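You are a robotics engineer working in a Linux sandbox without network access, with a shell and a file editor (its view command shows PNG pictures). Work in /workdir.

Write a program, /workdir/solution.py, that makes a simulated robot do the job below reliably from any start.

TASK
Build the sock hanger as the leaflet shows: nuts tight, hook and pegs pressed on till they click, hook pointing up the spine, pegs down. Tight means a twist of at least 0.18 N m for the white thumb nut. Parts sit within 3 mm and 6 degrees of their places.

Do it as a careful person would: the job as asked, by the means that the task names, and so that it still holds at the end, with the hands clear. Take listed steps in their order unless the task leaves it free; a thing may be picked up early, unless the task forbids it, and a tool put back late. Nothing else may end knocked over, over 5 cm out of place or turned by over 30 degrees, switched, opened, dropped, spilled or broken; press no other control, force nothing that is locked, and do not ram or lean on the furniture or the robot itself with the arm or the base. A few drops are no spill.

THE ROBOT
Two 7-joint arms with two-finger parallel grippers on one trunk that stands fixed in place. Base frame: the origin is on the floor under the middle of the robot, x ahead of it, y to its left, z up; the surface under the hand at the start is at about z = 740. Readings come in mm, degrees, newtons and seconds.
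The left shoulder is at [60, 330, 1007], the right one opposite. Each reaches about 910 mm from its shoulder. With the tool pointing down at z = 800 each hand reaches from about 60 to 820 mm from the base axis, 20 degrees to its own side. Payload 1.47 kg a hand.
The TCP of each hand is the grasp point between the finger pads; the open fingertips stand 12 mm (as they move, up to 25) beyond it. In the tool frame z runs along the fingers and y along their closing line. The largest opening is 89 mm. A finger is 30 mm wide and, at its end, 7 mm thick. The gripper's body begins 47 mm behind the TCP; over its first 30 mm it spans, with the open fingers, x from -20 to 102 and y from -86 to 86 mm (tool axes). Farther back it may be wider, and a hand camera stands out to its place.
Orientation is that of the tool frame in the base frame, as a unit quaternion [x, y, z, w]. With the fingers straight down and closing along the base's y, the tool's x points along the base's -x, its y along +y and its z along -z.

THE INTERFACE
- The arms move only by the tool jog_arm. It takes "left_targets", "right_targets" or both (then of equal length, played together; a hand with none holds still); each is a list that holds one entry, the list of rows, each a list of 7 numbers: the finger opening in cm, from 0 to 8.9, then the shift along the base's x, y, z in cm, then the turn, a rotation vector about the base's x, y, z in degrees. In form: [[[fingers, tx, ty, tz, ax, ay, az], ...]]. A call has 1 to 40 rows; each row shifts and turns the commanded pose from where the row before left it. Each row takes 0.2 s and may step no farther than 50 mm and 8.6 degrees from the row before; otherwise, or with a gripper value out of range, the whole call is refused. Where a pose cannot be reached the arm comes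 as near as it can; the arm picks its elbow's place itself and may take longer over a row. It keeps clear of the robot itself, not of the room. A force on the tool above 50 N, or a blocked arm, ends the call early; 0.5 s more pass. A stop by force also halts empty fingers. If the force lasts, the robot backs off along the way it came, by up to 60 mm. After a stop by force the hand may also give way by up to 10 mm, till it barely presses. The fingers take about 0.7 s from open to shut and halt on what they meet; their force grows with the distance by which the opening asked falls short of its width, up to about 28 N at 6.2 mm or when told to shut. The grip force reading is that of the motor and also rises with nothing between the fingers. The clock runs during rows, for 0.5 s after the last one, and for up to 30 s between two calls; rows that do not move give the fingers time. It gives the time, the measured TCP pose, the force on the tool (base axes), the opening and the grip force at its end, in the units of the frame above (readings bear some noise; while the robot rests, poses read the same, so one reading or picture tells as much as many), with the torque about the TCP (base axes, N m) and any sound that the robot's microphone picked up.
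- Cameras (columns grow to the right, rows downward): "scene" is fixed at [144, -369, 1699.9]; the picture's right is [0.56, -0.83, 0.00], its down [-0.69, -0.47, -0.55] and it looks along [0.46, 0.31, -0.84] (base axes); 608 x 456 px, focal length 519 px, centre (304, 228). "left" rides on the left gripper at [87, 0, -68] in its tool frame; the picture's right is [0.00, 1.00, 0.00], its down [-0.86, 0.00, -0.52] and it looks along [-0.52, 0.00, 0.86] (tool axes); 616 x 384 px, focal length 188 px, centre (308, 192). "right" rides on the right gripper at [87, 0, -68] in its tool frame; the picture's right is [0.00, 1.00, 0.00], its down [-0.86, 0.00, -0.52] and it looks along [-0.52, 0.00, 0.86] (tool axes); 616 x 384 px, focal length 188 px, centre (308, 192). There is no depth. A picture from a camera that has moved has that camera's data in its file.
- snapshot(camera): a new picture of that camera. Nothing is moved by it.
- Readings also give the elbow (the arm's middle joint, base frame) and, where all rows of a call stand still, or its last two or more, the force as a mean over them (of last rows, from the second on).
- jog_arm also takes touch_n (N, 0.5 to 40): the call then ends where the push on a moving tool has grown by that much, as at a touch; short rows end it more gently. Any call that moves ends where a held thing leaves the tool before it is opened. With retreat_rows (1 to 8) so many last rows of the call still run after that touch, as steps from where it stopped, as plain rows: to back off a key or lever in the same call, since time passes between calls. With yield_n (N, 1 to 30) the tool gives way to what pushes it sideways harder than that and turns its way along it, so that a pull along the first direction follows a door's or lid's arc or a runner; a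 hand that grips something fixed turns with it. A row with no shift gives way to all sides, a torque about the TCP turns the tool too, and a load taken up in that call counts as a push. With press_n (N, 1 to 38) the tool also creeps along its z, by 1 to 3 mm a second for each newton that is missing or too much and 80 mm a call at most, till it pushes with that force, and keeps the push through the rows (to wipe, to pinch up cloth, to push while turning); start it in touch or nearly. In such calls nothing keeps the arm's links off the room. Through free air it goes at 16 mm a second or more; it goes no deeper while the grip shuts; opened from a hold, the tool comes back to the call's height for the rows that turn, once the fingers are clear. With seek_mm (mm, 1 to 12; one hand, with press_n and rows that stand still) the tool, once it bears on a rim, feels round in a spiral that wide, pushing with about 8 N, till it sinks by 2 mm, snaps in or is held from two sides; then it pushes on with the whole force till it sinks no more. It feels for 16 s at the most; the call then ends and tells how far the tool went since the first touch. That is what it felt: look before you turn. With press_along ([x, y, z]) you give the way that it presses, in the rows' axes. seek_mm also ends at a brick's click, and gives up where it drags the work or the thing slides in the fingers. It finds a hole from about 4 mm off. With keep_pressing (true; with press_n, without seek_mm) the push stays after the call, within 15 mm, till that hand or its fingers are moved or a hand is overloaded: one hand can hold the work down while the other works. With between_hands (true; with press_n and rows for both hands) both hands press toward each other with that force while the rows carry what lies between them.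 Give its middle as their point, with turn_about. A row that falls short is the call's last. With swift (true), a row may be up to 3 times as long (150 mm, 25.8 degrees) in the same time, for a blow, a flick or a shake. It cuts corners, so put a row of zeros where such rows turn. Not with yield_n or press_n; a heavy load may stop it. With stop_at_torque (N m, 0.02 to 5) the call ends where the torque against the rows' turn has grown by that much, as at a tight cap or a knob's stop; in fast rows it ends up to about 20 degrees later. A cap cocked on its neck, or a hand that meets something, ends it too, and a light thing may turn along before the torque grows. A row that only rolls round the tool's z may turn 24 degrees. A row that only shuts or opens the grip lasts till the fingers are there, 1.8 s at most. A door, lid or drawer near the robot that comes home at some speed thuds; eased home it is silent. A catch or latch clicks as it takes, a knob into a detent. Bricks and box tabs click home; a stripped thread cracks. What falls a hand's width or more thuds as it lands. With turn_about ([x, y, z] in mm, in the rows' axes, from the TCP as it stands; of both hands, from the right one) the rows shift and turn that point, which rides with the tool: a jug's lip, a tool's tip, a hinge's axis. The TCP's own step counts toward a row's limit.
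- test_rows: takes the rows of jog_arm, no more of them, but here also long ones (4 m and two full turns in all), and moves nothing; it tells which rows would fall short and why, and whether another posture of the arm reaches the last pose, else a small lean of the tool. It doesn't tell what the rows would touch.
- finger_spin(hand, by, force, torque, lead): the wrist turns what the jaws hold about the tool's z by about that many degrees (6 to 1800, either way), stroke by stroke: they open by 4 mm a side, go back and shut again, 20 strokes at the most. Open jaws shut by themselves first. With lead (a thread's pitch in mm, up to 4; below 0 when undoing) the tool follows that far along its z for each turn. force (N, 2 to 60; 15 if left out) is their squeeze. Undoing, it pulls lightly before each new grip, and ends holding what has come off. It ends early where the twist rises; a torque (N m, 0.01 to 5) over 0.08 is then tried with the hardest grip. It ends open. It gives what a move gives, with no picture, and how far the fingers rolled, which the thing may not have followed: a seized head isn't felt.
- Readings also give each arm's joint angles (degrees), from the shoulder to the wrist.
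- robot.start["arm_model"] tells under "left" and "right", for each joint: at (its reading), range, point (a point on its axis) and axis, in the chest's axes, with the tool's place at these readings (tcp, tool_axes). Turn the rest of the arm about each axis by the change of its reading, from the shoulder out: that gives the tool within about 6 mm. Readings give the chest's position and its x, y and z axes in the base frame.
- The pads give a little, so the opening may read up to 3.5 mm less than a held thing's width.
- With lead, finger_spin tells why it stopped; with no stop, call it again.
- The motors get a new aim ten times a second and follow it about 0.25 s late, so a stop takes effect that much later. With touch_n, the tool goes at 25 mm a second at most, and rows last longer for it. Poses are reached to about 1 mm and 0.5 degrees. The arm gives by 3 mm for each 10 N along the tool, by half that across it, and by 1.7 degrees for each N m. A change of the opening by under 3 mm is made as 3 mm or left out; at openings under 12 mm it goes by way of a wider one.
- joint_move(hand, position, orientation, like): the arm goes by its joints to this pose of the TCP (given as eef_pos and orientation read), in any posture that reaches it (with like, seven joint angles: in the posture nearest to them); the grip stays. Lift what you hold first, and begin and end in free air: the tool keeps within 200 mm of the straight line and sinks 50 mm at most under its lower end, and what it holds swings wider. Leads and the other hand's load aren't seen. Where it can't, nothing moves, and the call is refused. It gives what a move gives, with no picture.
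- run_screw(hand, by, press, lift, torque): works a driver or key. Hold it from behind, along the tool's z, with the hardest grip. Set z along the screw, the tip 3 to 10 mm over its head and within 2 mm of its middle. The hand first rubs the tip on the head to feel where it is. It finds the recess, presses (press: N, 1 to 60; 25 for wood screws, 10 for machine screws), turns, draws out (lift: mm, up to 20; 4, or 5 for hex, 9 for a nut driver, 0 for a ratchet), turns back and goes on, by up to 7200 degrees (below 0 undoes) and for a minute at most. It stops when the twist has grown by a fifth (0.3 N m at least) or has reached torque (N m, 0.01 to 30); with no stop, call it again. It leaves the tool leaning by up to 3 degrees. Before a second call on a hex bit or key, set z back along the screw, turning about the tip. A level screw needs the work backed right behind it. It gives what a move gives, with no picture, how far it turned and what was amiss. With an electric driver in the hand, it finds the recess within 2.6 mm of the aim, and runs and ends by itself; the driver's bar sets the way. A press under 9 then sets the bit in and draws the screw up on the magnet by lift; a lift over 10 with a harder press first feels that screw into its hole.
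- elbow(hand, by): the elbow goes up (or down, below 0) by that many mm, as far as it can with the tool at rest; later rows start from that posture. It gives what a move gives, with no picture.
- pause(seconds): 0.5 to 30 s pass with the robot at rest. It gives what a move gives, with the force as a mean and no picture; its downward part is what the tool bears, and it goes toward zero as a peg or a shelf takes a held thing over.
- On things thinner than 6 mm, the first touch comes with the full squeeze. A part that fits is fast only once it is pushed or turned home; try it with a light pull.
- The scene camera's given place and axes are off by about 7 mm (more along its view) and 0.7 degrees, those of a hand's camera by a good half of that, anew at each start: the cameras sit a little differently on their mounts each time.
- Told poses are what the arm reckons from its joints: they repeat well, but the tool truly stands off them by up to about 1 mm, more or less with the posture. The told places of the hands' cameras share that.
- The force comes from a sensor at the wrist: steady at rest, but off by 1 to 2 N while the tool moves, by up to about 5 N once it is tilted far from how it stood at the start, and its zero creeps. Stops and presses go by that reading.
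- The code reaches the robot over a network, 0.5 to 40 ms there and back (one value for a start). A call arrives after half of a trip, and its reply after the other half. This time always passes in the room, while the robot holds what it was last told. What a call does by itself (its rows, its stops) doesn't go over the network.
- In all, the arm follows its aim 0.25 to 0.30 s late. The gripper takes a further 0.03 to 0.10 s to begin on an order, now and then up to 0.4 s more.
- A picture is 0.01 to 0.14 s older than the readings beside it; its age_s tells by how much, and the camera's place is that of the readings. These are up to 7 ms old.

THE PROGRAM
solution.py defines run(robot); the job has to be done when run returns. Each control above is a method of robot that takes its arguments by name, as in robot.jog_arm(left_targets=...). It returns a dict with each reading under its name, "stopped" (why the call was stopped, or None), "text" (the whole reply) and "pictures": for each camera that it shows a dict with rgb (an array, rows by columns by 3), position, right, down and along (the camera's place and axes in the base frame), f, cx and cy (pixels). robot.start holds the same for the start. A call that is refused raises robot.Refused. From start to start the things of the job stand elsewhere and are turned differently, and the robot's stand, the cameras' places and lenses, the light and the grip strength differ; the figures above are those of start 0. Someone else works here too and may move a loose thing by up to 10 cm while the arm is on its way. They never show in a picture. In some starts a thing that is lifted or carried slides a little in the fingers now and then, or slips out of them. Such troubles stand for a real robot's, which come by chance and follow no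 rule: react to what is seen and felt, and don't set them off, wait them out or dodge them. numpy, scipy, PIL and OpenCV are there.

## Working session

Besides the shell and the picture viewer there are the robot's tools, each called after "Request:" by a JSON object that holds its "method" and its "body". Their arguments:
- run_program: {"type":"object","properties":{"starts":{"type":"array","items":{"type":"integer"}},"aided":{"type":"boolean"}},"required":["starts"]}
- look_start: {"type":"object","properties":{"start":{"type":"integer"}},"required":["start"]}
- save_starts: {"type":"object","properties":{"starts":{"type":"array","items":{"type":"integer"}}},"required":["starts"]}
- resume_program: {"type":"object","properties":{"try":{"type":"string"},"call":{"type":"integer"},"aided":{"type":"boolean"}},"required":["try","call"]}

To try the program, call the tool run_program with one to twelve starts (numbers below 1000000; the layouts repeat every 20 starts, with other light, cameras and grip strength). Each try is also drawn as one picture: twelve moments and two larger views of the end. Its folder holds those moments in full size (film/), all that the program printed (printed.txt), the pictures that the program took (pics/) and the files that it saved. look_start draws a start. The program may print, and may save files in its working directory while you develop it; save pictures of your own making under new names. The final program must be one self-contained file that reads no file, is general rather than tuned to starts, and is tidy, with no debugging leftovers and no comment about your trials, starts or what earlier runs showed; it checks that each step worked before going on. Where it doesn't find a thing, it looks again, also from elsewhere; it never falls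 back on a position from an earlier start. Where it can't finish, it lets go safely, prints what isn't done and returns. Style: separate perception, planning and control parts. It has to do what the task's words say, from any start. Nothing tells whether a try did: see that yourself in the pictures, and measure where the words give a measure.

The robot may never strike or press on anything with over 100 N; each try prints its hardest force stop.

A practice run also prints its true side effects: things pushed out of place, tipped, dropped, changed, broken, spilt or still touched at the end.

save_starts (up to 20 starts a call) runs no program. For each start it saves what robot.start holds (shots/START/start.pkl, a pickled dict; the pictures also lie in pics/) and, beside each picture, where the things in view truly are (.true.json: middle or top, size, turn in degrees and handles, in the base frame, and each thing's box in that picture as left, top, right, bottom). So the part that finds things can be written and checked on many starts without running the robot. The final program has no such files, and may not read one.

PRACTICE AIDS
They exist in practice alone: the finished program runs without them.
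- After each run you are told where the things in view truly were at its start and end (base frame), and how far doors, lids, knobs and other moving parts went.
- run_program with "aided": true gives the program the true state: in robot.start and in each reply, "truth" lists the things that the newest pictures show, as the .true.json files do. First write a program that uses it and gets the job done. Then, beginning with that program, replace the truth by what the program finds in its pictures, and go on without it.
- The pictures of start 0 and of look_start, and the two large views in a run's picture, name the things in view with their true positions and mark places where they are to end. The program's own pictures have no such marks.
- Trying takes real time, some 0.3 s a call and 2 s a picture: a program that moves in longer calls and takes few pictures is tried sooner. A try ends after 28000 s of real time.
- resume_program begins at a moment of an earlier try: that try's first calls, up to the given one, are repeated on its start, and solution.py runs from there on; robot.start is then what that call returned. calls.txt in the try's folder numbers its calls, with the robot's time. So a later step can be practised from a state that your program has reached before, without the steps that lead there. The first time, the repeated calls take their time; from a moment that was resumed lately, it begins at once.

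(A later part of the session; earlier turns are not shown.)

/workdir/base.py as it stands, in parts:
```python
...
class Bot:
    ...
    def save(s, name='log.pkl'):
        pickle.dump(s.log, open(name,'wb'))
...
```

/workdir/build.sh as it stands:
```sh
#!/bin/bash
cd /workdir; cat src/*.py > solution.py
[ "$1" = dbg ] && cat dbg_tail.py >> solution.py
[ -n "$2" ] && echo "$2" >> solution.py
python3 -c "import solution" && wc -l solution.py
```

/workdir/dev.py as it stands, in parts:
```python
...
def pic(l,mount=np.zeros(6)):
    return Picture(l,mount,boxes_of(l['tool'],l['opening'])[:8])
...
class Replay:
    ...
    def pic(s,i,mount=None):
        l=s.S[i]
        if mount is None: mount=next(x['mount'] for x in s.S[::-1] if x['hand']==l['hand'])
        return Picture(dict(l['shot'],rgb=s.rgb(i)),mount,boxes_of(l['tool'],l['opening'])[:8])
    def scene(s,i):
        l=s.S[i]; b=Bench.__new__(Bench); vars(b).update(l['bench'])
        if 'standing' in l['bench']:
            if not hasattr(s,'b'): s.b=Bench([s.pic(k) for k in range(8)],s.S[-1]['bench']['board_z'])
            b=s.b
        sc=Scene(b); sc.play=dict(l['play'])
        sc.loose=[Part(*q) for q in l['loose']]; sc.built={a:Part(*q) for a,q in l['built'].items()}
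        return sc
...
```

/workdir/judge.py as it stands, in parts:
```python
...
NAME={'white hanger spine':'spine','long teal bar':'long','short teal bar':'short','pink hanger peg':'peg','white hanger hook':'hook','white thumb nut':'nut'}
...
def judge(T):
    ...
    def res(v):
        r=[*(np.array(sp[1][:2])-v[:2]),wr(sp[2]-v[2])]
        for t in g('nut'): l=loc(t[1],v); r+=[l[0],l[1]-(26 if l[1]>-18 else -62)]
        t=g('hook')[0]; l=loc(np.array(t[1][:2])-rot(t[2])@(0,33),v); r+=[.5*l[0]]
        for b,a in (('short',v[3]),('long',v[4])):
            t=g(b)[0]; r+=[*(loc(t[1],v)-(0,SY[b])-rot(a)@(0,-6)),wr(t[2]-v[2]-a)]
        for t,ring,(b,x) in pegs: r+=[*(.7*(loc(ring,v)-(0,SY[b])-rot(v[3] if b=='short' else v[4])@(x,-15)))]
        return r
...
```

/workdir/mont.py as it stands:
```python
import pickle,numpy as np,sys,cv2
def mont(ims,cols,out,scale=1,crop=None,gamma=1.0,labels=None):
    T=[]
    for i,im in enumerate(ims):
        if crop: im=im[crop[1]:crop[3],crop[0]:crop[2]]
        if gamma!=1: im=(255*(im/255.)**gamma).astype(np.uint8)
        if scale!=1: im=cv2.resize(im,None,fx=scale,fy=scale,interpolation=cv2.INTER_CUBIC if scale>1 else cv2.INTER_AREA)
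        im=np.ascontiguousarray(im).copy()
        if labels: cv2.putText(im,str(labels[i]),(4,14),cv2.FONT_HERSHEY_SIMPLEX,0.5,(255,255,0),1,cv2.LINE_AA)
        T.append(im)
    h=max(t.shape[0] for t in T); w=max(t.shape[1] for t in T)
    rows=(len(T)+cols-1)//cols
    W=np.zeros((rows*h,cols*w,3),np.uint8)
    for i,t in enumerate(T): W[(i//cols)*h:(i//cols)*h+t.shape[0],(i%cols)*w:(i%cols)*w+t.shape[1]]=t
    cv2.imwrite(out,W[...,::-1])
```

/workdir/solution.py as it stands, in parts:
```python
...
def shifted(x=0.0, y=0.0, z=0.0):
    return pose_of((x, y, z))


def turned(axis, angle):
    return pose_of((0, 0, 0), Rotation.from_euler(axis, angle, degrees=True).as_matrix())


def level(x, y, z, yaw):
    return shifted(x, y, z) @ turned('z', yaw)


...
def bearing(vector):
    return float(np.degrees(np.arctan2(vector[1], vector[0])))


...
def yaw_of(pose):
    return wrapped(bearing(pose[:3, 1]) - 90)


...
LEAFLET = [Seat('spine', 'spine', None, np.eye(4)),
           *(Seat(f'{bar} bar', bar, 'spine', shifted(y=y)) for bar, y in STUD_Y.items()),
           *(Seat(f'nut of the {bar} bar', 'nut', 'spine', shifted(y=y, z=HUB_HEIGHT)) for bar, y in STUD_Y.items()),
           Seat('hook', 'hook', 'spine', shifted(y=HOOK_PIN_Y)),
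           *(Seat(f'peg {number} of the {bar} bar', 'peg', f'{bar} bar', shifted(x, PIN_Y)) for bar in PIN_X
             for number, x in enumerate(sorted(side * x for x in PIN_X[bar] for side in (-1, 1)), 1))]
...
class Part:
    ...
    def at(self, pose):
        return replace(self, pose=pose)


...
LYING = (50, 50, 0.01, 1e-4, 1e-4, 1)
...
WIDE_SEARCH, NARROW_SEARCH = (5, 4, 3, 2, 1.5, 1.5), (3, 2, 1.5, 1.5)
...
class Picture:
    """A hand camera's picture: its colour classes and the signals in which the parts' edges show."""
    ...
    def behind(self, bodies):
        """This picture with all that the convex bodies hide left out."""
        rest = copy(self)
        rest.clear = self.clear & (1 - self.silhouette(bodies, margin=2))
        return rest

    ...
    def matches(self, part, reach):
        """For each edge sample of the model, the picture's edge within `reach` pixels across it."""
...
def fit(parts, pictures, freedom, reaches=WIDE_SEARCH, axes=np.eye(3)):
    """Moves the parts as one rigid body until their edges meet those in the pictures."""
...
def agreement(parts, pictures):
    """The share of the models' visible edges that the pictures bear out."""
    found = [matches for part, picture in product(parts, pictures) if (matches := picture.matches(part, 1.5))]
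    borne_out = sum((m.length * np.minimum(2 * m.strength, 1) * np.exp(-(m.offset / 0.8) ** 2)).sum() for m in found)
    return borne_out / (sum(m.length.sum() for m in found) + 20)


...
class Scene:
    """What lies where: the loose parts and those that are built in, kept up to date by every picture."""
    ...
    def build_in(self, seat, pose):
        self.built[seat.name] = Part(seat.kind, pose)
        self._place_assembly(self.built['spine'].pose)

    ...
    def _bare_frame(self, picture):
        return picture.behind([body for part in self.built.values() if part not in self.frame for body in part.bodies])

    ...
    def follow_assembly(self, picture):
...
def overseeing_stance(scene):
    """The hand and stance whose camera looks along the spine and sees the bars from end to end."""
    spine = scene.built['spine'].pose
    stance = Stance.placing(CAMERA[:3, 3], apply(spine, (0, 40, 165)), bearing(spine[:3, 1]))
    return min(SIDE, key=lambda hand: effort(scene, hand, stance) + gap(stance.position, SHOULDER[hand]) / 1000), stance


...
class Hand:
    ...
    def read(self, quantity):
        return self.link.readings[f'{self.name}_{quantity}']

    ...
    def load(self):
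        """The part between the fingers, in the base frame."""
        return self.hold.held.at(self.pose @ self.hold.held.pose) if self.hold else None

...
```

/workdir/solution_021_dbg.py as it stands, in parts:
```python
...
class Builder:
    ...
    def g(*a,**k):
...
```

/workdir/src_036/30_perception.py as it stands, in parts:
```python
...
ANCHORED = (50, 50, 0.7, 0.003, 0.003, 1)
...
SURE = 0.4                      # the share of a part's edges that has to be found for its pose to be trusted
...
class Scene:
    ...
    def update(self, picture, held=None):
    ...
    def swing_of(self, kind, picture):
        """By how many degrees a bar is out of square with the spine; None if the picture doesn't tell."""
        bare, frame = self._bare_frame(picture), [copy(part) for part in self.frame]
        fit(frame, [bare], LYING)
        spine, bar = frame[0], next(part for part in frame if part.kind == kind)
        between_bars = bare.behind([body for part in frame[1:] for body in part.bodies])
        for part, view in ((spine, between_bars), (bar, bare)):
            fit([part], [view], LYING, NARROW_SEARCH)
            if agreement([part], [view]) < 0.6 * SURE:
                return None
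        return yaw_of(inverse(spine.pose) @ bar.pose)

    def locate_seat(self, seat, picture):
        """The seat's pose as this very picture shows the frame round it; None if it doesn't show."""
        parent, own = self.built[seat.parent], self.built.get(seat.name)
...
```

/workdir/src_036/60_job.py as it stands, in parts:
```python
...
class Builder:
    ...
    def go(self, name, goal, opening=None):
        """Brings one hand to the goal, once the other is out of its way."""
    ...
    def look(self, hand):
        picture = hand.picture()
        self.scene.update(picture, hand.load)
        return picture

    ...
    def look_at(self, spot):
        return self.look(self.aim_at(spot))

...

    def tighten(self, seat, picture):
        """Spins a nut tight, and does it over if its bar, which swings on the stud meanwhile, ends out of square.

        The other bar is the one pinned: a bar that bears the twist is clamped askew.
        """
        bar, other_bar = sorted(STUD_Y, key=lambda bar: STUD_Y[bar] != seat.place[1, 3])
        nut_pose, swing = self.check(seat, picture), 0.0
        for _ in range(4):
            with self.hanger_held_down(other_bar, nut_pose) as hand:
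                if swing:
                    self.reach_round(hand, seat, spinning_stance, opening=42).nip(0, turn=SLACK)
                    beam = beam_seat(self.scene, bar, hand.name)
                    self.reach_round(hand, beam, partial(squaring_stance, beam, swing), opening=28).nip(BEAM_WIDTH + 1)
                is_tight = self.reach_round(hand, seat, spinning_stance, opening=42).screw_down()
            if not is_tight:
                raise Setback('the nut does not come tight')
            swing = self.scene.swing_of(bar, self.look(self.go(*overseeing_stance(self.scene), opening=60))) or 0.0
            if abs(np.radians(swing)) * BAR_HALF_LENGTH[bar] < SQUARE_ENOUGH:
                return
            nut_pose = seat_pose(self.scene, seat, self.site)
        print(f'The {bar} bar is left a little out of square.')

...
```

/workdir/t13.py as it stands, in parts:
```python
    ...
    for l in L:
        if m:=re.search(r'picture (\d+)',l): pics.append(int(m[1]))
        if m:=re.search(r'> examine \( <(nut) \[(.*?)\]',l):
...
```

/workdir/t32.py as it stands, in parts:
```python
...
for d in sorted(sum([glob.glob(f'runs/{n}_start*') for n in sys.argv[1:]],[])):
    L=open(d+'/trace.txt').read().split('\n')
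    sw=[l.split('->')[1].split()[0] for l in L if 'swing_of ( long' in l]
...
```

```bash
cd /workdir; cat > sw107b.py <<'EOF'
import sys,json,glob,numpy as np,cv2,types
from PIL import Image
from solution import *
tiles=[]
for n in (175,221):
    f=f'runs/036_start107/pics/{n}_left.json'
    shot={k:(np.array(v) if isinstance(v,list) else v) for k,v in json.load(open(f)).items()}
    shot['rgb']=np.array(Image.open(f[:-4]+'png').convert('RGB'))
    p=Picture(shot,np.zeros(6),[]); 
    sc=Scene(types.SimpleNamespace(board_z=750.))
    for seat in LEAFLET[:4+(n>200)]: sc.build_in(seat,level(557,2,750,-90))
    sc.follow_assembly(p)
    print(sc.play,yaw_of(sc.built['spine'].pose))
    bare, frame = sc._bare_frame(p), [copy(part) for part in sc.frame]
    fit(frame, [bare], LYING)
    between_bars = bare.behind([body for part in frame[1:] for body in part.bodies])
    im=cv2.resize(shot['rgb'],None,fx=3,fy=3,interpolation=cv2.INTER_CUBIC)
    for part, view in ((frame[0], between_bars), (frame[1], bare),(frame[2],bare)):
        y0=yaw_of(part.pose); fit([part], [view], LYING, NARROW_SEARCH)
        print(n,part.kind,round(y0,2),round(yaw_of(part.pose),2),round(agreement([part],[view]),2))
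        for u,v in view.matches(part,1.5).pixels: cv2.circle(im,(int(3*u+1.5),int(3*v+1.5)),1,(255,0,0),-1)
    tiles.append(im[100:700,330:1530])
Image.fromarray(np.vstack(tiles)).save('v/sw107.png')
EOF
python3 sw107b.py
```

```text
{'short bar': np.float64(0.2818335231833089), 'long bar': np.float64(0.006195791230652503)} -90.09133187552335
175 spine -90.05 -88.98 0.42
175 short -89.77 -89.45 0.17
175 long -90.04 -90.08 0.63
{'short bar': np.float64(0.8119868206606782), 'long bar': np.float64(-0.04469738374936583)} -87.57823833247201
221 spine -87.47 -87.28 0.75
221 short -86.66 -85.75 0.59
221 long -87.51 -87.62 0.65
```

View /workdir/v/sw107.png

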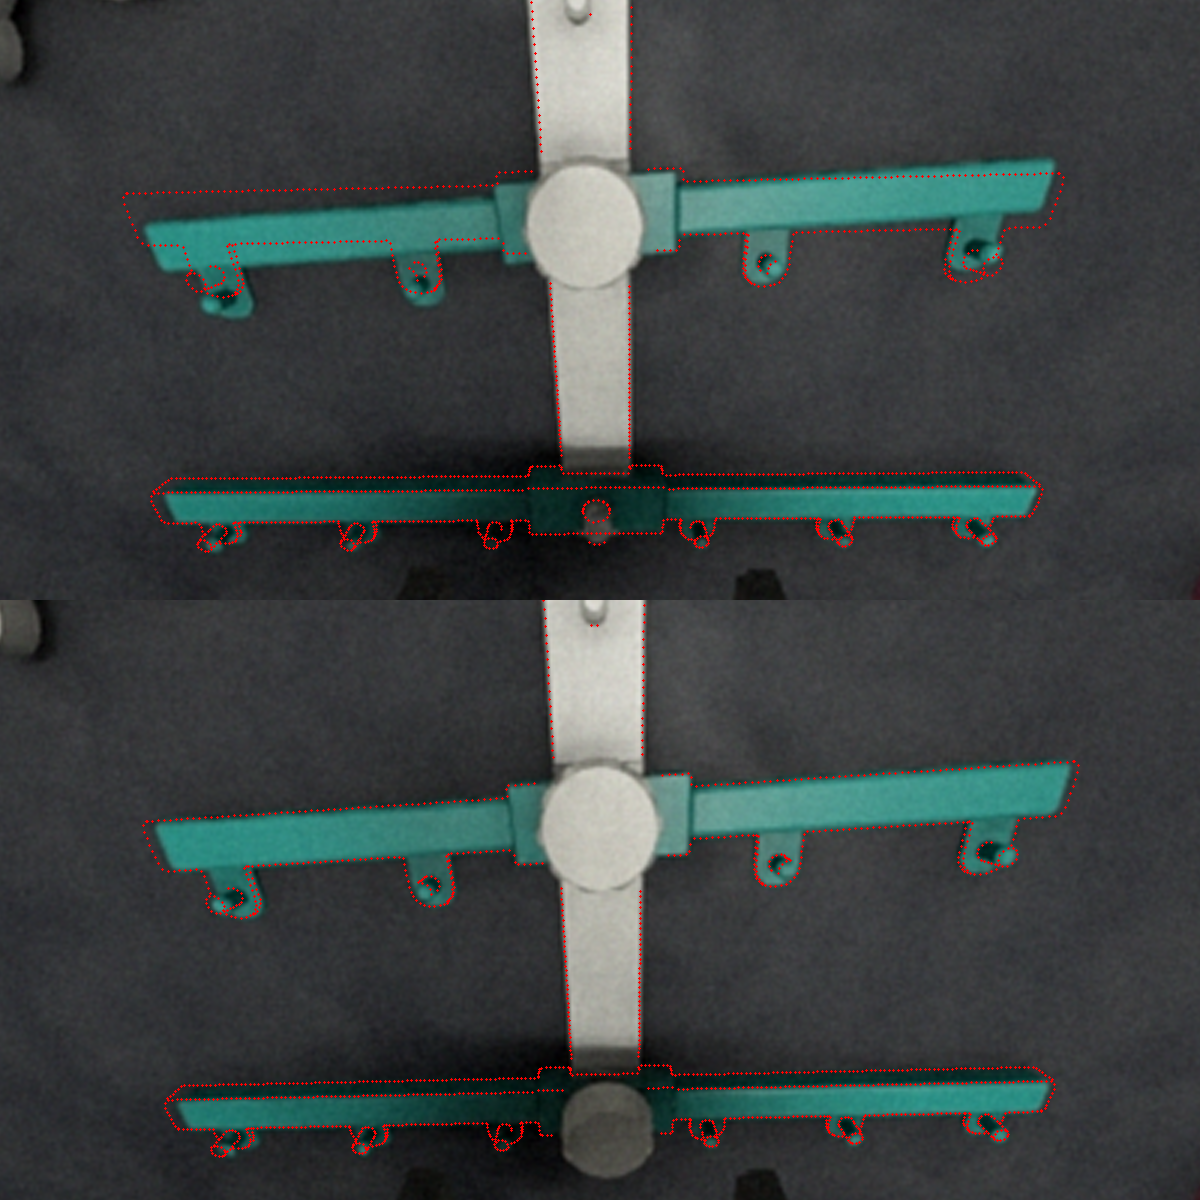

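```bash
cd /workdir; cat > /tmp/ed.py <<'EOF'
def sub(path, old, new):
    s=open(path).read(); assert s.count(old)==1,(path,old[:50],s.count(old)); open(path,'w').write(s.replace(old,new))
sub('src/30_perception.py','''        for part, view in ((spine, between_bars), (bar, bare)):
            fit([part], [view], LYING, NARROW_SEARCH)
            if agreement([part], [view]) < 0.6 * SURE:
                return None
''','''        for part, view in ((spine, between_bars), (bar, bare)):
            guesses = [part.at(part.pose @ turned('z', swing)) for swing in (0, 1.5, -1.5, 3, -3)]
            for guess in guesses:
                fit([guess], [view], ANCHORED)
            part.pose = max(guesses, key=lambda guess: agreement([guess], [view])).pose
            if agreement([part], [view]) < 0.6 * SURE:
                return None
''')
sub('src/60_job.py','''    def tighten(self, seat, picture):''','''    def measure_swing(self, bar):
        """How far that bar is out of square, by a look along the spine or else a closer one; None if neither tells."""
        swing = self.scene.swing_of(bar, self.look(self.go(*overseeing_stance(self.scene), opening=60)))
        if swing is None:
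            swing = self.scene.swing_of(bar, self.look_at(self.scene.built[f'{bar} bar'].middle))
        return swing

    def tighten(self, seat, picture):''')
sub('src/60_job.py','''            swing = self.scene.swing_of(bar, self.look(self.go(*overseeing_stance(self.scene), opening=60))) or 0.0
            if abs(''','''            if (swing := self.measure_swing(bar)) is None:
                break
            if abs(''')
sub('src/60_job.py',"bar is left a little out of square","bar may be a little out of square")
EOF
python3 /tmp/ed.py; ./build.sh; cat > sw_all.py <<'EOF'
import sys,json,glob,numpy as np,types
from PIL import Image
import solution as new, solution_036 as old
from end036 import D
from judge import judge
for s in D:
    out=[]
    for f in sorted(glob.glob(f'runs/036_start{s}/pics/*_[lr]*.json')):
        shot={k:(np.array(v) if isinstance(v,list) else v) for k,v in json.load(open(f)).items()}
        if abs(shot['position'][2]-914.5)>2.5 or shot['along'][0]>-0.45 or int(f.split('/')[-1][:3])<100 or abs(shot['position'][1])>60: continue
        shot['rgb']=np.array(Image.open(f[:-4]+'png').convert('RGB')); res=[]
        for M in (old,new):
            p=M.Picture(shot,np.zeros(6),[]); yaw=M.bearing(-shot['along'])-90
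            sc=M.Scene(types.SimpleNamespace(board_z=750.))
            for seat in M.LEAFLET[:5]: sc.build_in(seat,M.level(*shot['position'][:2],750,yaw)@M.shifted(y=-40))
            sc.follow_assembly(p)
            res.append([None if (v:=sc.swing_of(k,p)) is None else round(v,2) for k in ('short','long')])
        print(s,f.split('/')[-1],'old',res[0],'new',res[1])
EOF
python3 sw_all.py; python3 end036.py | cut -c1-36
```

```text
2298 solution.py
100 203_left.json old [None, None] new [None, None]
100 220_left.json old [-0.28, -0.39] new [-0.22, -0.33]
100 266_left.json old [-0.43, 0.61] new [-0.26, 0.81]
100 298_left.json old [-0.39, -0.2] new [-0.22, -0.01]
101 204_left.json old [-0.61, -1.24] new [-0.64, -1.24]
101 256_right.json old [-0.85, None] new [-0.76, -0.73]
102 236_left.json old [None, None] new [None, -4.4]
102 269_left.json old [-0.03, -0.65] new [1.09, -0.7]
102 311_left.json old [None, None] new [None, -3.85]
102 343_left.json old [-0.59, -0.16] new [1.05, 0.36]
103 203_left.json old [0.17, 0.46] new [0.22, 0.5]
103 248_left.json old [0.09, -0.72] new [0.13, -0.67]
104 195_left.json old [None, None] new [None, None]
104 214_right.json old [-0.22, 0.19] new [-0.21, 1.49]
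104 259_right.json old [-0.42, -0.18] new [-0.27, 0.31]
105 195_right.json old [-1.24, 0.26] new [-0.87, 0.67]
105 231_right.json old [0.25, 0.73] new [0.61, 1.11]
105 289_right.json old [0.44, -0.47] new [1.07, 0.17]
106 276_left.json old [-0.22, 1.2] new [-0.22, 1.39]
106 334_right.json old [None, 0.59] new [1.26, 0.66]
107 175_left.json old [None, -1.54] new [1.5, -1.7]
107 221_left.json old [1.55, -0.33] new [1.58, -0.45]
108 226_right.json old [0.41, 0.32] new [-0.7, 0.34]
108 275_right.json old [None, -0.38] new [-0.88, -0.39]
109 203_right.json old [None, None] new [0.68, 2.05]
109 254_right.json old [0.43, -0.07] new [0.66, -0.88]
109 295_right.json old [-0.38, -0.82] new [0.69, -0.85]
100 swing short 0.13 long 0.19 | peg
101 swing short -0.61 long -0.43 | p
102 swing short 0.60 long -0.01 | pe
103 swing short 0.25 long -0.54 | pe
104 swing short -0.58 long 0.07 | pe
105 swing short 0.43 long -0.46 | pe
106 swing short 0.13 long -0.65 | pe
107 swing short 1.94 long 0.02 | peg
108 swing short -0.44 long -0.24 | p
109 swing short 0.77 long -0.61 | pe
```

```bash
cd /workdir; sed -n 1,60p dev.py
```

```text
"""development helpers: loads the sources and replays logged pictures"""
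import glob,pickle,time
for f in sorted(glob.glob('/workdir/src/*.py')): exec(compile(open(f).read(),f,'exec'))
from mont import mont
np.set_printoptions(suppress=True,precision=2,linewidth=200)
NAME={'white hanger spine':'spine','long teal bar':'long','short teal bar':'short','pink hanger peg':'peg','white hanger hook':'hook','white thumb nut':'nut'}
CENTRE=dict(spine=(0,0,13.5),long=(0,-6,7),short=(0,-6,7),peg=(0,-25.7,6),hook=(0,33,8),nut=(0,0,9))
def boxes_of(tool,opening):
    return [apply(tool,np.array(list(product(*b.T)))) for b in gripper_boxes(opening)]
def pic(l,mount=np.zeros(6)):
    return Picture(l,mount,boxes_of(l['tool'],l['opening'])[:8])
def overlay(parts,p,rgb,size=300,pad=12):
    ms=[m for q in parts if (m:=p.matches(q,1.5))]
    if not ms: return np.zeros((10,10,3),np.uint8)
    uv=np.vstack([m.pixels for m in ms])
    x0,y0=np.maximum(uv.min(0)-pad,0).astype(int); x1,y1=(uv.max(0)+pad).astype(int)
    im=(255*(rgb[y0:y1,x0:x1]/255.)**.65).astype(np.uint8); s=size/max(im.shape[:2])
    im=cv2.resize(im,None,fx=s,fy=s,interpolation=cv2.INTER_CUBIC)
    for m in ms:
        for q,o,w in zip(m.pixels,m.offset,m.strength):
            cv2.circle(im,tuple((((q-(x0,y0)+.5)*s-.5)*8).round().astype(int)),7,(0,255,0) if w>.2 and abs(o)<.8 else (255,0,0),-1,cv2.LINE_AA,3)
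    return im
def draw_bench(b,parts=(),s=.4):
    im=np.full((int(1000*s),int(1800*s),3),255,np.uint8)
    X,Y=np.meshgrid(1120-np.arange(im.shape[0])/s,900-np.arange(im.shape[1])/s,indexing='ij'); P=np.dstack([X,Y,0*X+b.table_z])
    im[outside(b.table,P)<0]=(220,190,130); im[outside(b.board,P)<0]=(60,60,70)
    for pl in b.leaflets+b.walls: im[outside(pl,P)<0]//=np.array([1,2,2],np.uint8)
    for q in parts:
        for body in q.bodies: fill(im,np.c_[(900-body[:,1])*s,(1120-body[:,0])*s],dict(pink=(255,60,160),teal=(0,200,180),white=(255,255,255))[q.shape.colour])
    return im
def truths(L):
    T={}
    for l in L:
        for t in l['truth'] or []:
            if t['name'] in NAME: T[t['name'],tuple(np.round(np.array(t['centre'])/6))]=t
    return list(T.values())
def err(q,T):
    c=apply(q.pose,CENTRE[q.kind]); t=min((t for t in T if NAME[t['name']]==q.kind),key=lambda t:gap(t['centre'],c))
    return np.r_[c-t['centre'],0 if q.kind=='nut' else wrapped(yaw_of(q.pose)-t['yaw']),tilt_of(q.pose),t['tilt']]
class Replay:
    def __init__(s,d):
        s.d=d if d.startswith('runs') else sorted(glob.glob(f'runs/*{d}'))[-1]; s.S=pickle.load(open(s.d+'/shots.pkl','rb'))
        s.F=[f for f in sorted(glob.glob(s.d+'/pics/*.png')) if '/000_' not in f]
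        assert len(s.F)==len(s.S),(len(s.F),len(s.S))
    def rgb(s,i): return cv2.imread(s.F[i])[...,::-1]
    def pic(s,i,mount=None):
        l=s.S[i]
        if mount is None: mount=next(x['mount'] for x in s.S[::-1] if x['hand']==l['hand'])
        return Picture(dict(l['shot'],rgb=s.rgb(i)),mount,boxes_of(l['tool'],l['opening'])[:8])
    def scene(s,i):
        l=s.S[i]; b=Bench.__new__(Bench); vars(b).update(l['bench'])
        if 'standing' in l['bench']:
            if not hasattr(s,'b'): s.b=Bench([s.pic(k) for k in range(8)],s.S[-1]['bench']['board_z'])
            b=s.b
        sc=Scene(b); sc.play=dict(l['play'])
        sc.loose=[Part(*q) for q in l['loose']]; sc.built={a:Part(*q) for a,q in l['built'].items()}
        return sc
    def held(s,i):
        l=s.S[i]; return l['held'] and Part(l['held'][0],l['tool']@l['held'][1])
    def truth(s,i): return [t for t in s.S[i]['truth'] if t['name'] in NAME]
```

```bash
cd /workdir; cat > sw_aided.py <<'EOF'
from dev import *
import re,solution_036 as old
from judge import judge
E=[]
for d in sorted(glob.glob('runs/032_start*')+glob.glob('runs/033_start*')+glob.glob('runs/034_*')):
    R=Replay(d); L=open(d+'/trace.txt').read().split('\n'); idx=[]
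    for i,l in enumerate(L):
        if 'swing_of' in l:
            k=int(re.search(r'picture (\d+)',next(x for x in L[i::-1] if ' picture ' in x)).group(1))
            if k not in idx: idx.append(k)
    true=None
    if '032' in d:
        idx=idx[:1]
        for s in R.S[::-1][:6]:
            if r:=judge([(NAME[t['name']],t['centre'],t['yaw']) for t in s['truth'] if t['name'] in NAME]): true=[float(r.split()[2]),float(r.split()[4])]; break
    out=[]
    for k in idx:
        sc=R.scene(k); p=R.pic(k); sc.update(p)
        f=lambda g:[np.nan if (v:=g(sc,b,p)) is None else round(v,2) for b in ('short','long')]
        o,n=f(old.Scene.swing_of),f(Scene.swing_of); out.append(f'old {o} new {n}')
        if true: E.append(np.r_[np.subtract(o,true),np.subtract(n,true)])
    print(d[5:],' | '.join(out),true or '')
print(np.nanmean(E,0),np.nanstd(E,0))
EOF
python3 sw_aided.py
```

```text
032_start44 old [-0.5, -0.51] new [-0.25, -0.24] [-0.36, -0.33]
032_start48 old [-0.0, 0.53] new [-0.05, 0.51] [-0.1, 0.68]
032_start60 old [-0.58, -1.7] new [-0.45, -1.57] [-0.12, -1.04]
032_start61 old [0.12, 0.02] new [-0.05, -0.17] [-0.25, -0.36]
032_start62 old [-0.09, -0.18] new [-0.12, -0.24] [-0.18, -0.15]
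032_start63 old [-0.15, -1.16] new [-0.13, -1.12] [-0.05, -1.01]
032_start65 old [-0.63, -0.03] new [-0.55, 0.04] [-0.58, -0.05]
032_start67 old [-0.01, -0.98] new [-0.03, -0.96] [-0.17, -0.99]
032_start69 old [-0.06, 0.76] new [-0.11, 0.73] [-0.13, 0.65]
032_start71 old [0.13, 0.42] new [0.01, 0.29] [-0.24, 0.23]
032_start73 old [0.05, 0.75] new [-0.25, 0.46] [0.05, 0.75]
032_start76 old [-0.48, -1.3] new [0.31, -0.51] [0.22, -0.8]
033_start48 old [0.99, 0.33] new [0.98, 0.34] | old [0.12, -0.93] new [0.07, -0.98] | old [0.1, -0.22] new [0.06, -0.26] 
033_start60 old [0.11, -0.08] new [-0.2, -0.39] | old [0.43, 0.18] new [0.32, 0.07] | old [0.41, 0.61] new [0.0, 0.2] 
033_start63 old [0.01, -0.15] new [-0.01, -0.16] | old [-0.18, -0.0] new [-0.23, -0.04] | old [-0.24, -1.96] new [-0.25, -1.96] 
033_start67 old [0.04, -0.09] new [-0.09, -0.22] | old [-0.38, -0.02] new [-0.2, 0.14] | old [-0.27, -0.62] new [-0.22, -0.55] 
033_start73 old [-0.15, -0.59] new [-0.23, -0.65] | old [-0.33, 0.59] new [0.01, 0.93] | old [-0.34, -0.43] new [0.2, 0.11] 
033_start76 old [-0.31, -0.21] new [0.36, 0.43] | old [0.43, -0.11] new [0.97, 0.45] | old [0.5, -0.11] new [1.01, 0.43] Traceback (most recent call last):
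  File "/workdir/sw_aided.py", line 6, in <module>
    R=Replay(d); L=open(d+'/trace.txt').read().split('\n'); idx=[]
  File "/workdir/dev.py", line 44, in __init__
    assert len(s.F)==len(s.S),(len(s.F),len(s.S))
           ^^^^^^^^^^^^^^^^^^
AssertionError: (9, 8)
```

```bash
cd /workdir; ./build.sh dbg
```

```text
2387 solution.py
```

Request:
{"method": "run_program", "body": {"starts": [107,100], "aided": true}}

```text
start 107: the program ran to its end; ended at 1252 s after 536 calls; force stops 0; side effects: none; picture: runs/037_start107/film.png
truly, at the start (base frame, mm): white hanger spine middle [617.0, -94.0, 763.0], turned 101.0 degrees; short teal bar middle [555.0, 357.0, 756.0], turned -33.0 degrees; long teal bar middle [565.0, 232.0, 757.0], turned 0.0 degrees; white thumb nut middle [668.0, 13.0, 759.0], turned -53.0 degrees; pink hanger peg middle [717.0, -210.0, 756.0], turned -90.0 degrees; pink hanger peg middle [669.0, -289.0, 756.0], turned -90.0 degrees; pink hanger peg middle [486.0, -341.0, 756.0], turned -10.0 degrees; pink hanger peg middle [660.0, -349.0, 756.0], turned 76.0 degrees; white thumb nut middle [429.0, 29.0, 759.0], turned 81.0 degrees; pink hanger peg middle [586.0, -232.0, 756.0], turned 92.0 degrees; pink hanger peg middle [593.0, -343.0, 756.0], turned -173.0 degrees; pink hanger peg middle [471.0, -485.0, 746.0], turned 129.0 degrees; pink hanger peg middle [428.0, -274.0, 756.0], turned -85.0 degrees; pink hanger peg middle [473.0, -237.0, 756.0], turned -90.0 degrees; pink hanger peg middle [650.0, -476.0, 746.0], turned 51.0 degrees; white hanger hook middle [512.0, 43.0, 758.0], turned -156.0 degrees
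truly, at the end (base frame, mm): white hanger spine middle [564.0, 16.0, 764.0], turned -87.0 degrees; short teal bar middle [583.0, 17.0, 757.0], turned -87.0 degrees; long teal bar middle [495.0, 12.0, 757.0], turned -88.0 degrees; white thumb nut middle [590.0, 17.0, 773.0], turned 178.0 degrees; pink hanger peg middle [466.0, -123.0, 756.0], turned -88.0 degrees; pink hanger peg middle [546.0, 63.0, 756.0], turned -87.0 degrees; pink hanger peg middle [454.0, 145.0, 756.0], turned -88.0 degrees; pink hanger peg middle [462.0, -25.0, 756.0], turned -87.0 degrees; white thumb nut middle [502.0, 13.0, 773.0], turned 93.0 degrees; pink hanger peg middle [459.0, 48.0, 756.0], turned -90.0 degrees; pink hanger peg middle [551.0, -32.0, 756.0], turned -87.0 degrees; pink hanger peg middle [456.0, 96.0, 756.0], turned -87.0 degrees; pink hanger peg middle [554.0, -88.0, 756.0], turned -87.0 degrees; pink hanger peg middle [542.0, 119.0, 756.0], turned -87.0 degrees; pink hanger peg middle [464.0, -75.0, 756.0], turned -86.0 degrees; white hanger hook middle [664.0, 22.0, 758.0], turned -85.0 degrees
long bar: the fingers did not close on the part
The sock hanger is built.
t 1252.1 cpu 110

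start 100: the program ran to its end; ended at 1282 s after 567 calls; force stops 0; side effects: none; picture: runs/037_start100/film.png
truly, at the start (base frame, mm): white hanger spine middle [680.0, 2.0, 763.0], turned -13.0 degrees; short teal bar middle [693.0, 455.0, 756.0], turned 148.0 degrees; long teal bar middle [653.0, 326.0, 757.0], turned -2.0 degrees; white thumb nut middle [679.0, 144.0, 759.0], turned 124.0 degrees; pink hanger peg middle [767.0, -69.0, 756.0], turned 58.0 degrees; pink hanger peg middle [627.0, -310.0, 756.0], turned 63.0 degrees; pink hanger peg middle [623.0, -400.0, 746.0], turned 80.0 degrees; pink hanger peg middle [734.0, -345.0, 746.0], turned 106.0 degrees; white thumb nut middle [537.0, 191.0, 759.0], turned -104.0 degrees; pink hanger peg middle [639.0, -121.0, 756.0], turned 84.0 degrees; pink hanger peg middle [743.0, -279.0, 756.0], turned -84.0 degrees; pink hanger peg middle [450.0, -156.0, 746.0], turned 8.0 degrees; pink hanger peg middle [545.0, -303.0, 756.0], turned -30.0 degrees; pink hanger peg middle [524.0, -125.0, 756.0], turned -34.0 degrees; pink hanger peg middle [523.0, -218.0, 756.0], turned -54.0 degrees; white hanger hook middle [490.0, 125.0, 758.0], turned -79.0 degrees
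truly, at the end (base frame, mm): white hanger spine middle [597.0, -4.0, 764.0], turned -91.0 degrees; short teal bar middle [617.0, -4.0, 757.0], turned -91.0 degrees; long teal bar middle [529.0, -4.0, 757.0], turned -90.0 degrees; white thumb nut middle [623.0, -5.0, 773.0], turned 63.0 degrees; pink hanger peg middle [493.0, -39.0, 756.0], turned -90.0 degrees; pink hanger peg middle [494.0, 82.0, 756.0], turned -91.0 degrees; pink hanger peg middle [494.0, 32.0, 756.0], turned -90.0 degrees; pink hanger peg middle [492.0, -137.0, 756.0], turned -91.0 degrees; white thumb nut middle [535.0, -3.0, 773.0], turned -128.0 degrees; pink hanger peg middle [584.0, 100.0, 756.0], turned -90.0 degrees; pink hanger peg middle [494.0, 130.0, 756.0], turned -90.0 degrees; pink hanger peg middle [493.0, -89.0, 756.0], turned -89.0 degrees; pink hanger peg middle [581.0, -108.0, 756.0], turned -90.0 degrees; pink hanger peg middle [582.0, -51.0, 756.0], turned -92.0 degrees; pink hanger peg middle [583.0, 44.0, 756.0], turned -90.0 degrees; black parts board middle [613.0, 58.0, 745.0], turned -90.0 degrees
The sock hanger is built.
t 1282.4 cpu 105
```

```bash
cd /workdir; for d in runs/037_start107 runs/037_start100; do echo $d; grep "swing_of\|> nip\|finger_spin" $d/trace.txt | sed 's/{.*}//; s/ F \[.*q \[[^]]*\]//' | cut -c1-150; done; python3 judge.py runs/037_*; grep -B22 "! grasp" runs/037_start107/trace.txt | cut -c1-220 | head -40
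```

```text
runs/037_start107
  368.3       #155 finger_spin left 0  [584.3,6.4,796.4]    1080.0
  429.7       #156 finger_spin left 0  [584.2,7.8,795.0]    900.0
  462.1       #157 finger_spin left 0  [583.4,4.1,795.6]  the twist at the wrist rose to the torque asked for  182.0
  474.2     = swing_of ( short ) -> 1.05 [1.0, -1.0, -86.0, 169.0]
  489.1     > nip (left 0)
  502.6     > nip (left 13.00)
  527.1       #190 finger_spin left 0  [582.5,8.0,799.8]  the twist at the wrist rose to the torque asked for  63.0
  540.9     = swing_of ( short ) -> 0.33 [1.0, 1.0, 266.0, 169.0]
  645.8       #226 finger_spin left 0  [497.5,5.9,795.7]    1080.0
  705.7       #227 finger_spin left 0  [497.6,6.5,794.4]    910.0
  738.3       #228 finger_spin left 0  [499.8,7.8,795.0]  the twist at the wrist rose to the torque asked for  182.0
  750.0     = swing_of ( long ) -> -0.34 [0.0, 0.0, 265.0, 180.0]
runs/037_start100
  377.2       #175 finger_spin left 0  [629.7,-8.3,796.9]    1070.0
  437.1       #176 finger_spin left 0  [630.5,-6.5,794.3]    900.0
  469.4       #177 finger_spin left 0  [630.2,-10.4,794.4]  the twist at the wrist rose to the torque asked for  193.0
  485.7     = swing_of ( short ) -> 0.36 [0.0, 0.0, 153.0, -15.0]
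  611.6       #217 finger_spin left 0  [545.8,-8.2,796.8]    1080.0
  671.9       #218 finger_spin left 0  [544.9,-8.4,795.4]    900.0
  704.4       #219 finger_spin left 0  [545.7,-6.7,795.1]  the twist at the wrist rose to the torque asked for  183.0
  719.4     = swing_of ( long ) -> 0.42 [0.0, 0.0, 153.0, -38.0]
runs/037_start100 swing short -0.09 long 0.37 | peg off: to spine 1.7 to own bar 1.1 | worst angle 1.6 | heights [('hook', 758.0), ('long', 757.0), ('nut', 773.0), ('peg', 756.0), ('peg', 757.0), ('short', 757.0), ('spine', 764.0)]
runs/037_start107 swing short 0.09 long -0.58 | peg off: to spine 1.8 to own bar 0.9 | worst angle 3.3 | heights [('hook', 758.0), ('long', 757.0), ('nut', 773.0), ('peg', 756.0), ('peg', 757.0), ('short', 757.0), ('spine', 764.0)]
  202.8     < slip_on  -> True 
  203.8     #101 jog_arm left 1  [582.1,0.4,783.4] F [-0.4,0.0,0.3] w 30.4 q [31,41,2,90,-2,50,-57]    
  204.8     #102 jog_arm left 2  [582.1,0.2,807.7] F [-0.1,-0.1,0.1] w 30.4 q [30,39,2,89,-2,52,-57]    
  204.8   < put_in  -> None 
  204.8   #103 picture 25 left
  204.8   scene  frame[0.2,-0.3,-0.1] err[0.6,1.8,0.3,0.1]tt0 play[-0.0]
  204.8   = locate_seat ( short bar ) -> [581.7,1.4,749.8,-89.8] 
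  204.8   = misfit (short [581.7,1.4,749.8,-89.8] ) -> (0.62 0.15) 
  204.8 < build  -> None 
  204.8 > build ( long bar)
  204.8   = next_part ( long bar [556.0,0.0,749.8,-90.0] ) -> (<long [565,233,757] y0 t0> [493.6,1.7,749.8,-89.9]) 
  204.8   > take ( <long [565,233,757] y0 t0> [493.6,1.7,749.8,-89.9])
  209.4     #104 jog_arm left 17  [564.7,239.4,829.4] F [-0.4,0.0,0.4] w 30.4 q [27,19,-17,117,8,44,5]    
  209.4     #105 picture 26 left
  209.4     > examine ( <long [566,233,757] y0 t0> )
  209.4     < examine  -> None <long [566,233,757] y0 t0> err[1.0,1.5,-0.2,0.1]tt0 agr0.71
  209.4     > grasp (left <hold left g0 [566.0,239.5,783.1]f0p0 c-0.6 fits>)
  211.7       #106 jog_arm left 2  [566.0,239.0,804.6] F [-0.4,0.0,0.5] w 30.4 q [26,22,-16,118,9,41,4]    
  213.4         #107 jog_arm left 6 {'touch_n': 4} [566.1,240.1,782.9] F [-0.3,0.0,0.3] w 30.4 q [25,25,-16,118,10,38,3]    
  213.4       = feel_toward (left [566.0,239.5,783.1]f0p0) -> -0.25 
  214.4       #108 jog_arm left 1  [566.1,240.2,782.9] F [-0.4,0.0,0.4] w 0.0 q [25,25,-16,118,10,38,3]    
  215.6       #109 jog_arm left 1  [566.1,240.1,782.9] F [-0.4,-0.1,0.2] w 30.7 q [25,25,-16,118,10,38,3]    
  215.6     ! grasp the fingers did not close on the part
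```

```bash
cd /workdir; grep -A12 "! grasp" runs/037_start107/trace.txt | cut -c1-220; python3 - <<'EOF'
import pickle
S=pickle.load(open('runs/037_start107/shots.pkl','rb'))
for i in (26,27,28): print(i,S[i]['t'],[(t['centre'],t['yaw']) for t in S[i]['truth'] if 'long' in t['name']])
EOF
```

```text
  215.6     ! grasp the fingers did not close on the part
  215.6   ! take the fingers did not close on the part
  215.6 ! build the fingers did not close on the part
  215.6 > recover ()
  216.8   #110 jog_arm left 3  [566.2,240.0,829.0] F [-0.3,0.0,0.1] w 30.7 q [26,20,-17,117,8,44,5]    
  216.8   #111 picture 27 left
  216.8   scene  -<long [566,233,757] y0 t0>
  216.8 < recover  -> None 
  216.8 > build ( long bar)
  216.8   = next_part ( long bar [556.0,0.0,749.8,-90.0] ) -> (None None) 
  216.8   > search_for ( long)
  219.7     #112 jog_arm left 8  [463.2,285.5,1002.5] F [-0.4,0.3,0.6] w 0.0 q [28,-26,-18,139,-13,52,17]    
  219.7     #113 picture 28 left
26 209.4 [([565.0, 232.0, 757.0], 0.0)]
27 216.8 [([557.0, 282.0, 757.0], -2.0)]
28 219.7 [([557.0, 282.0, 757.0], -2.0)]
```

```bash
cd /workdir; ./build.sh; python3 unused.py; cp -r src src_038; cp solution.py solution_038.py; md5sum solution.py; tail -22 solution.py
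```

```text
2298 solution.py
[] []
771b156b395e199f91b1f8cc1e30e2ed  solution.py
                self.is_upset = False
                step()
                return True
            except Setback as setback:
                self.is_upset = self.site is not None
                print(f'{what}: {setback}')
        return False

    def run(self):
        if self.attempt('bench', self.prepare):
            for seat in LEAFLET:
                if not self.attempt(seat.name, partial(self.build, seat)) and seat.kind != 'peg':
                    break
        if not self.attempt('hands', self.withdraw):
            with suppress(Setback):
                self.active.put_down_here()
        undone = [seat.name for seat in LEAFLET if seat.name not in self.done]
        print('Not done: ' + ', '.join(undone) if undone else 'The sock hanger is built.')


def run(robot):
    Builder(robot).run()
```

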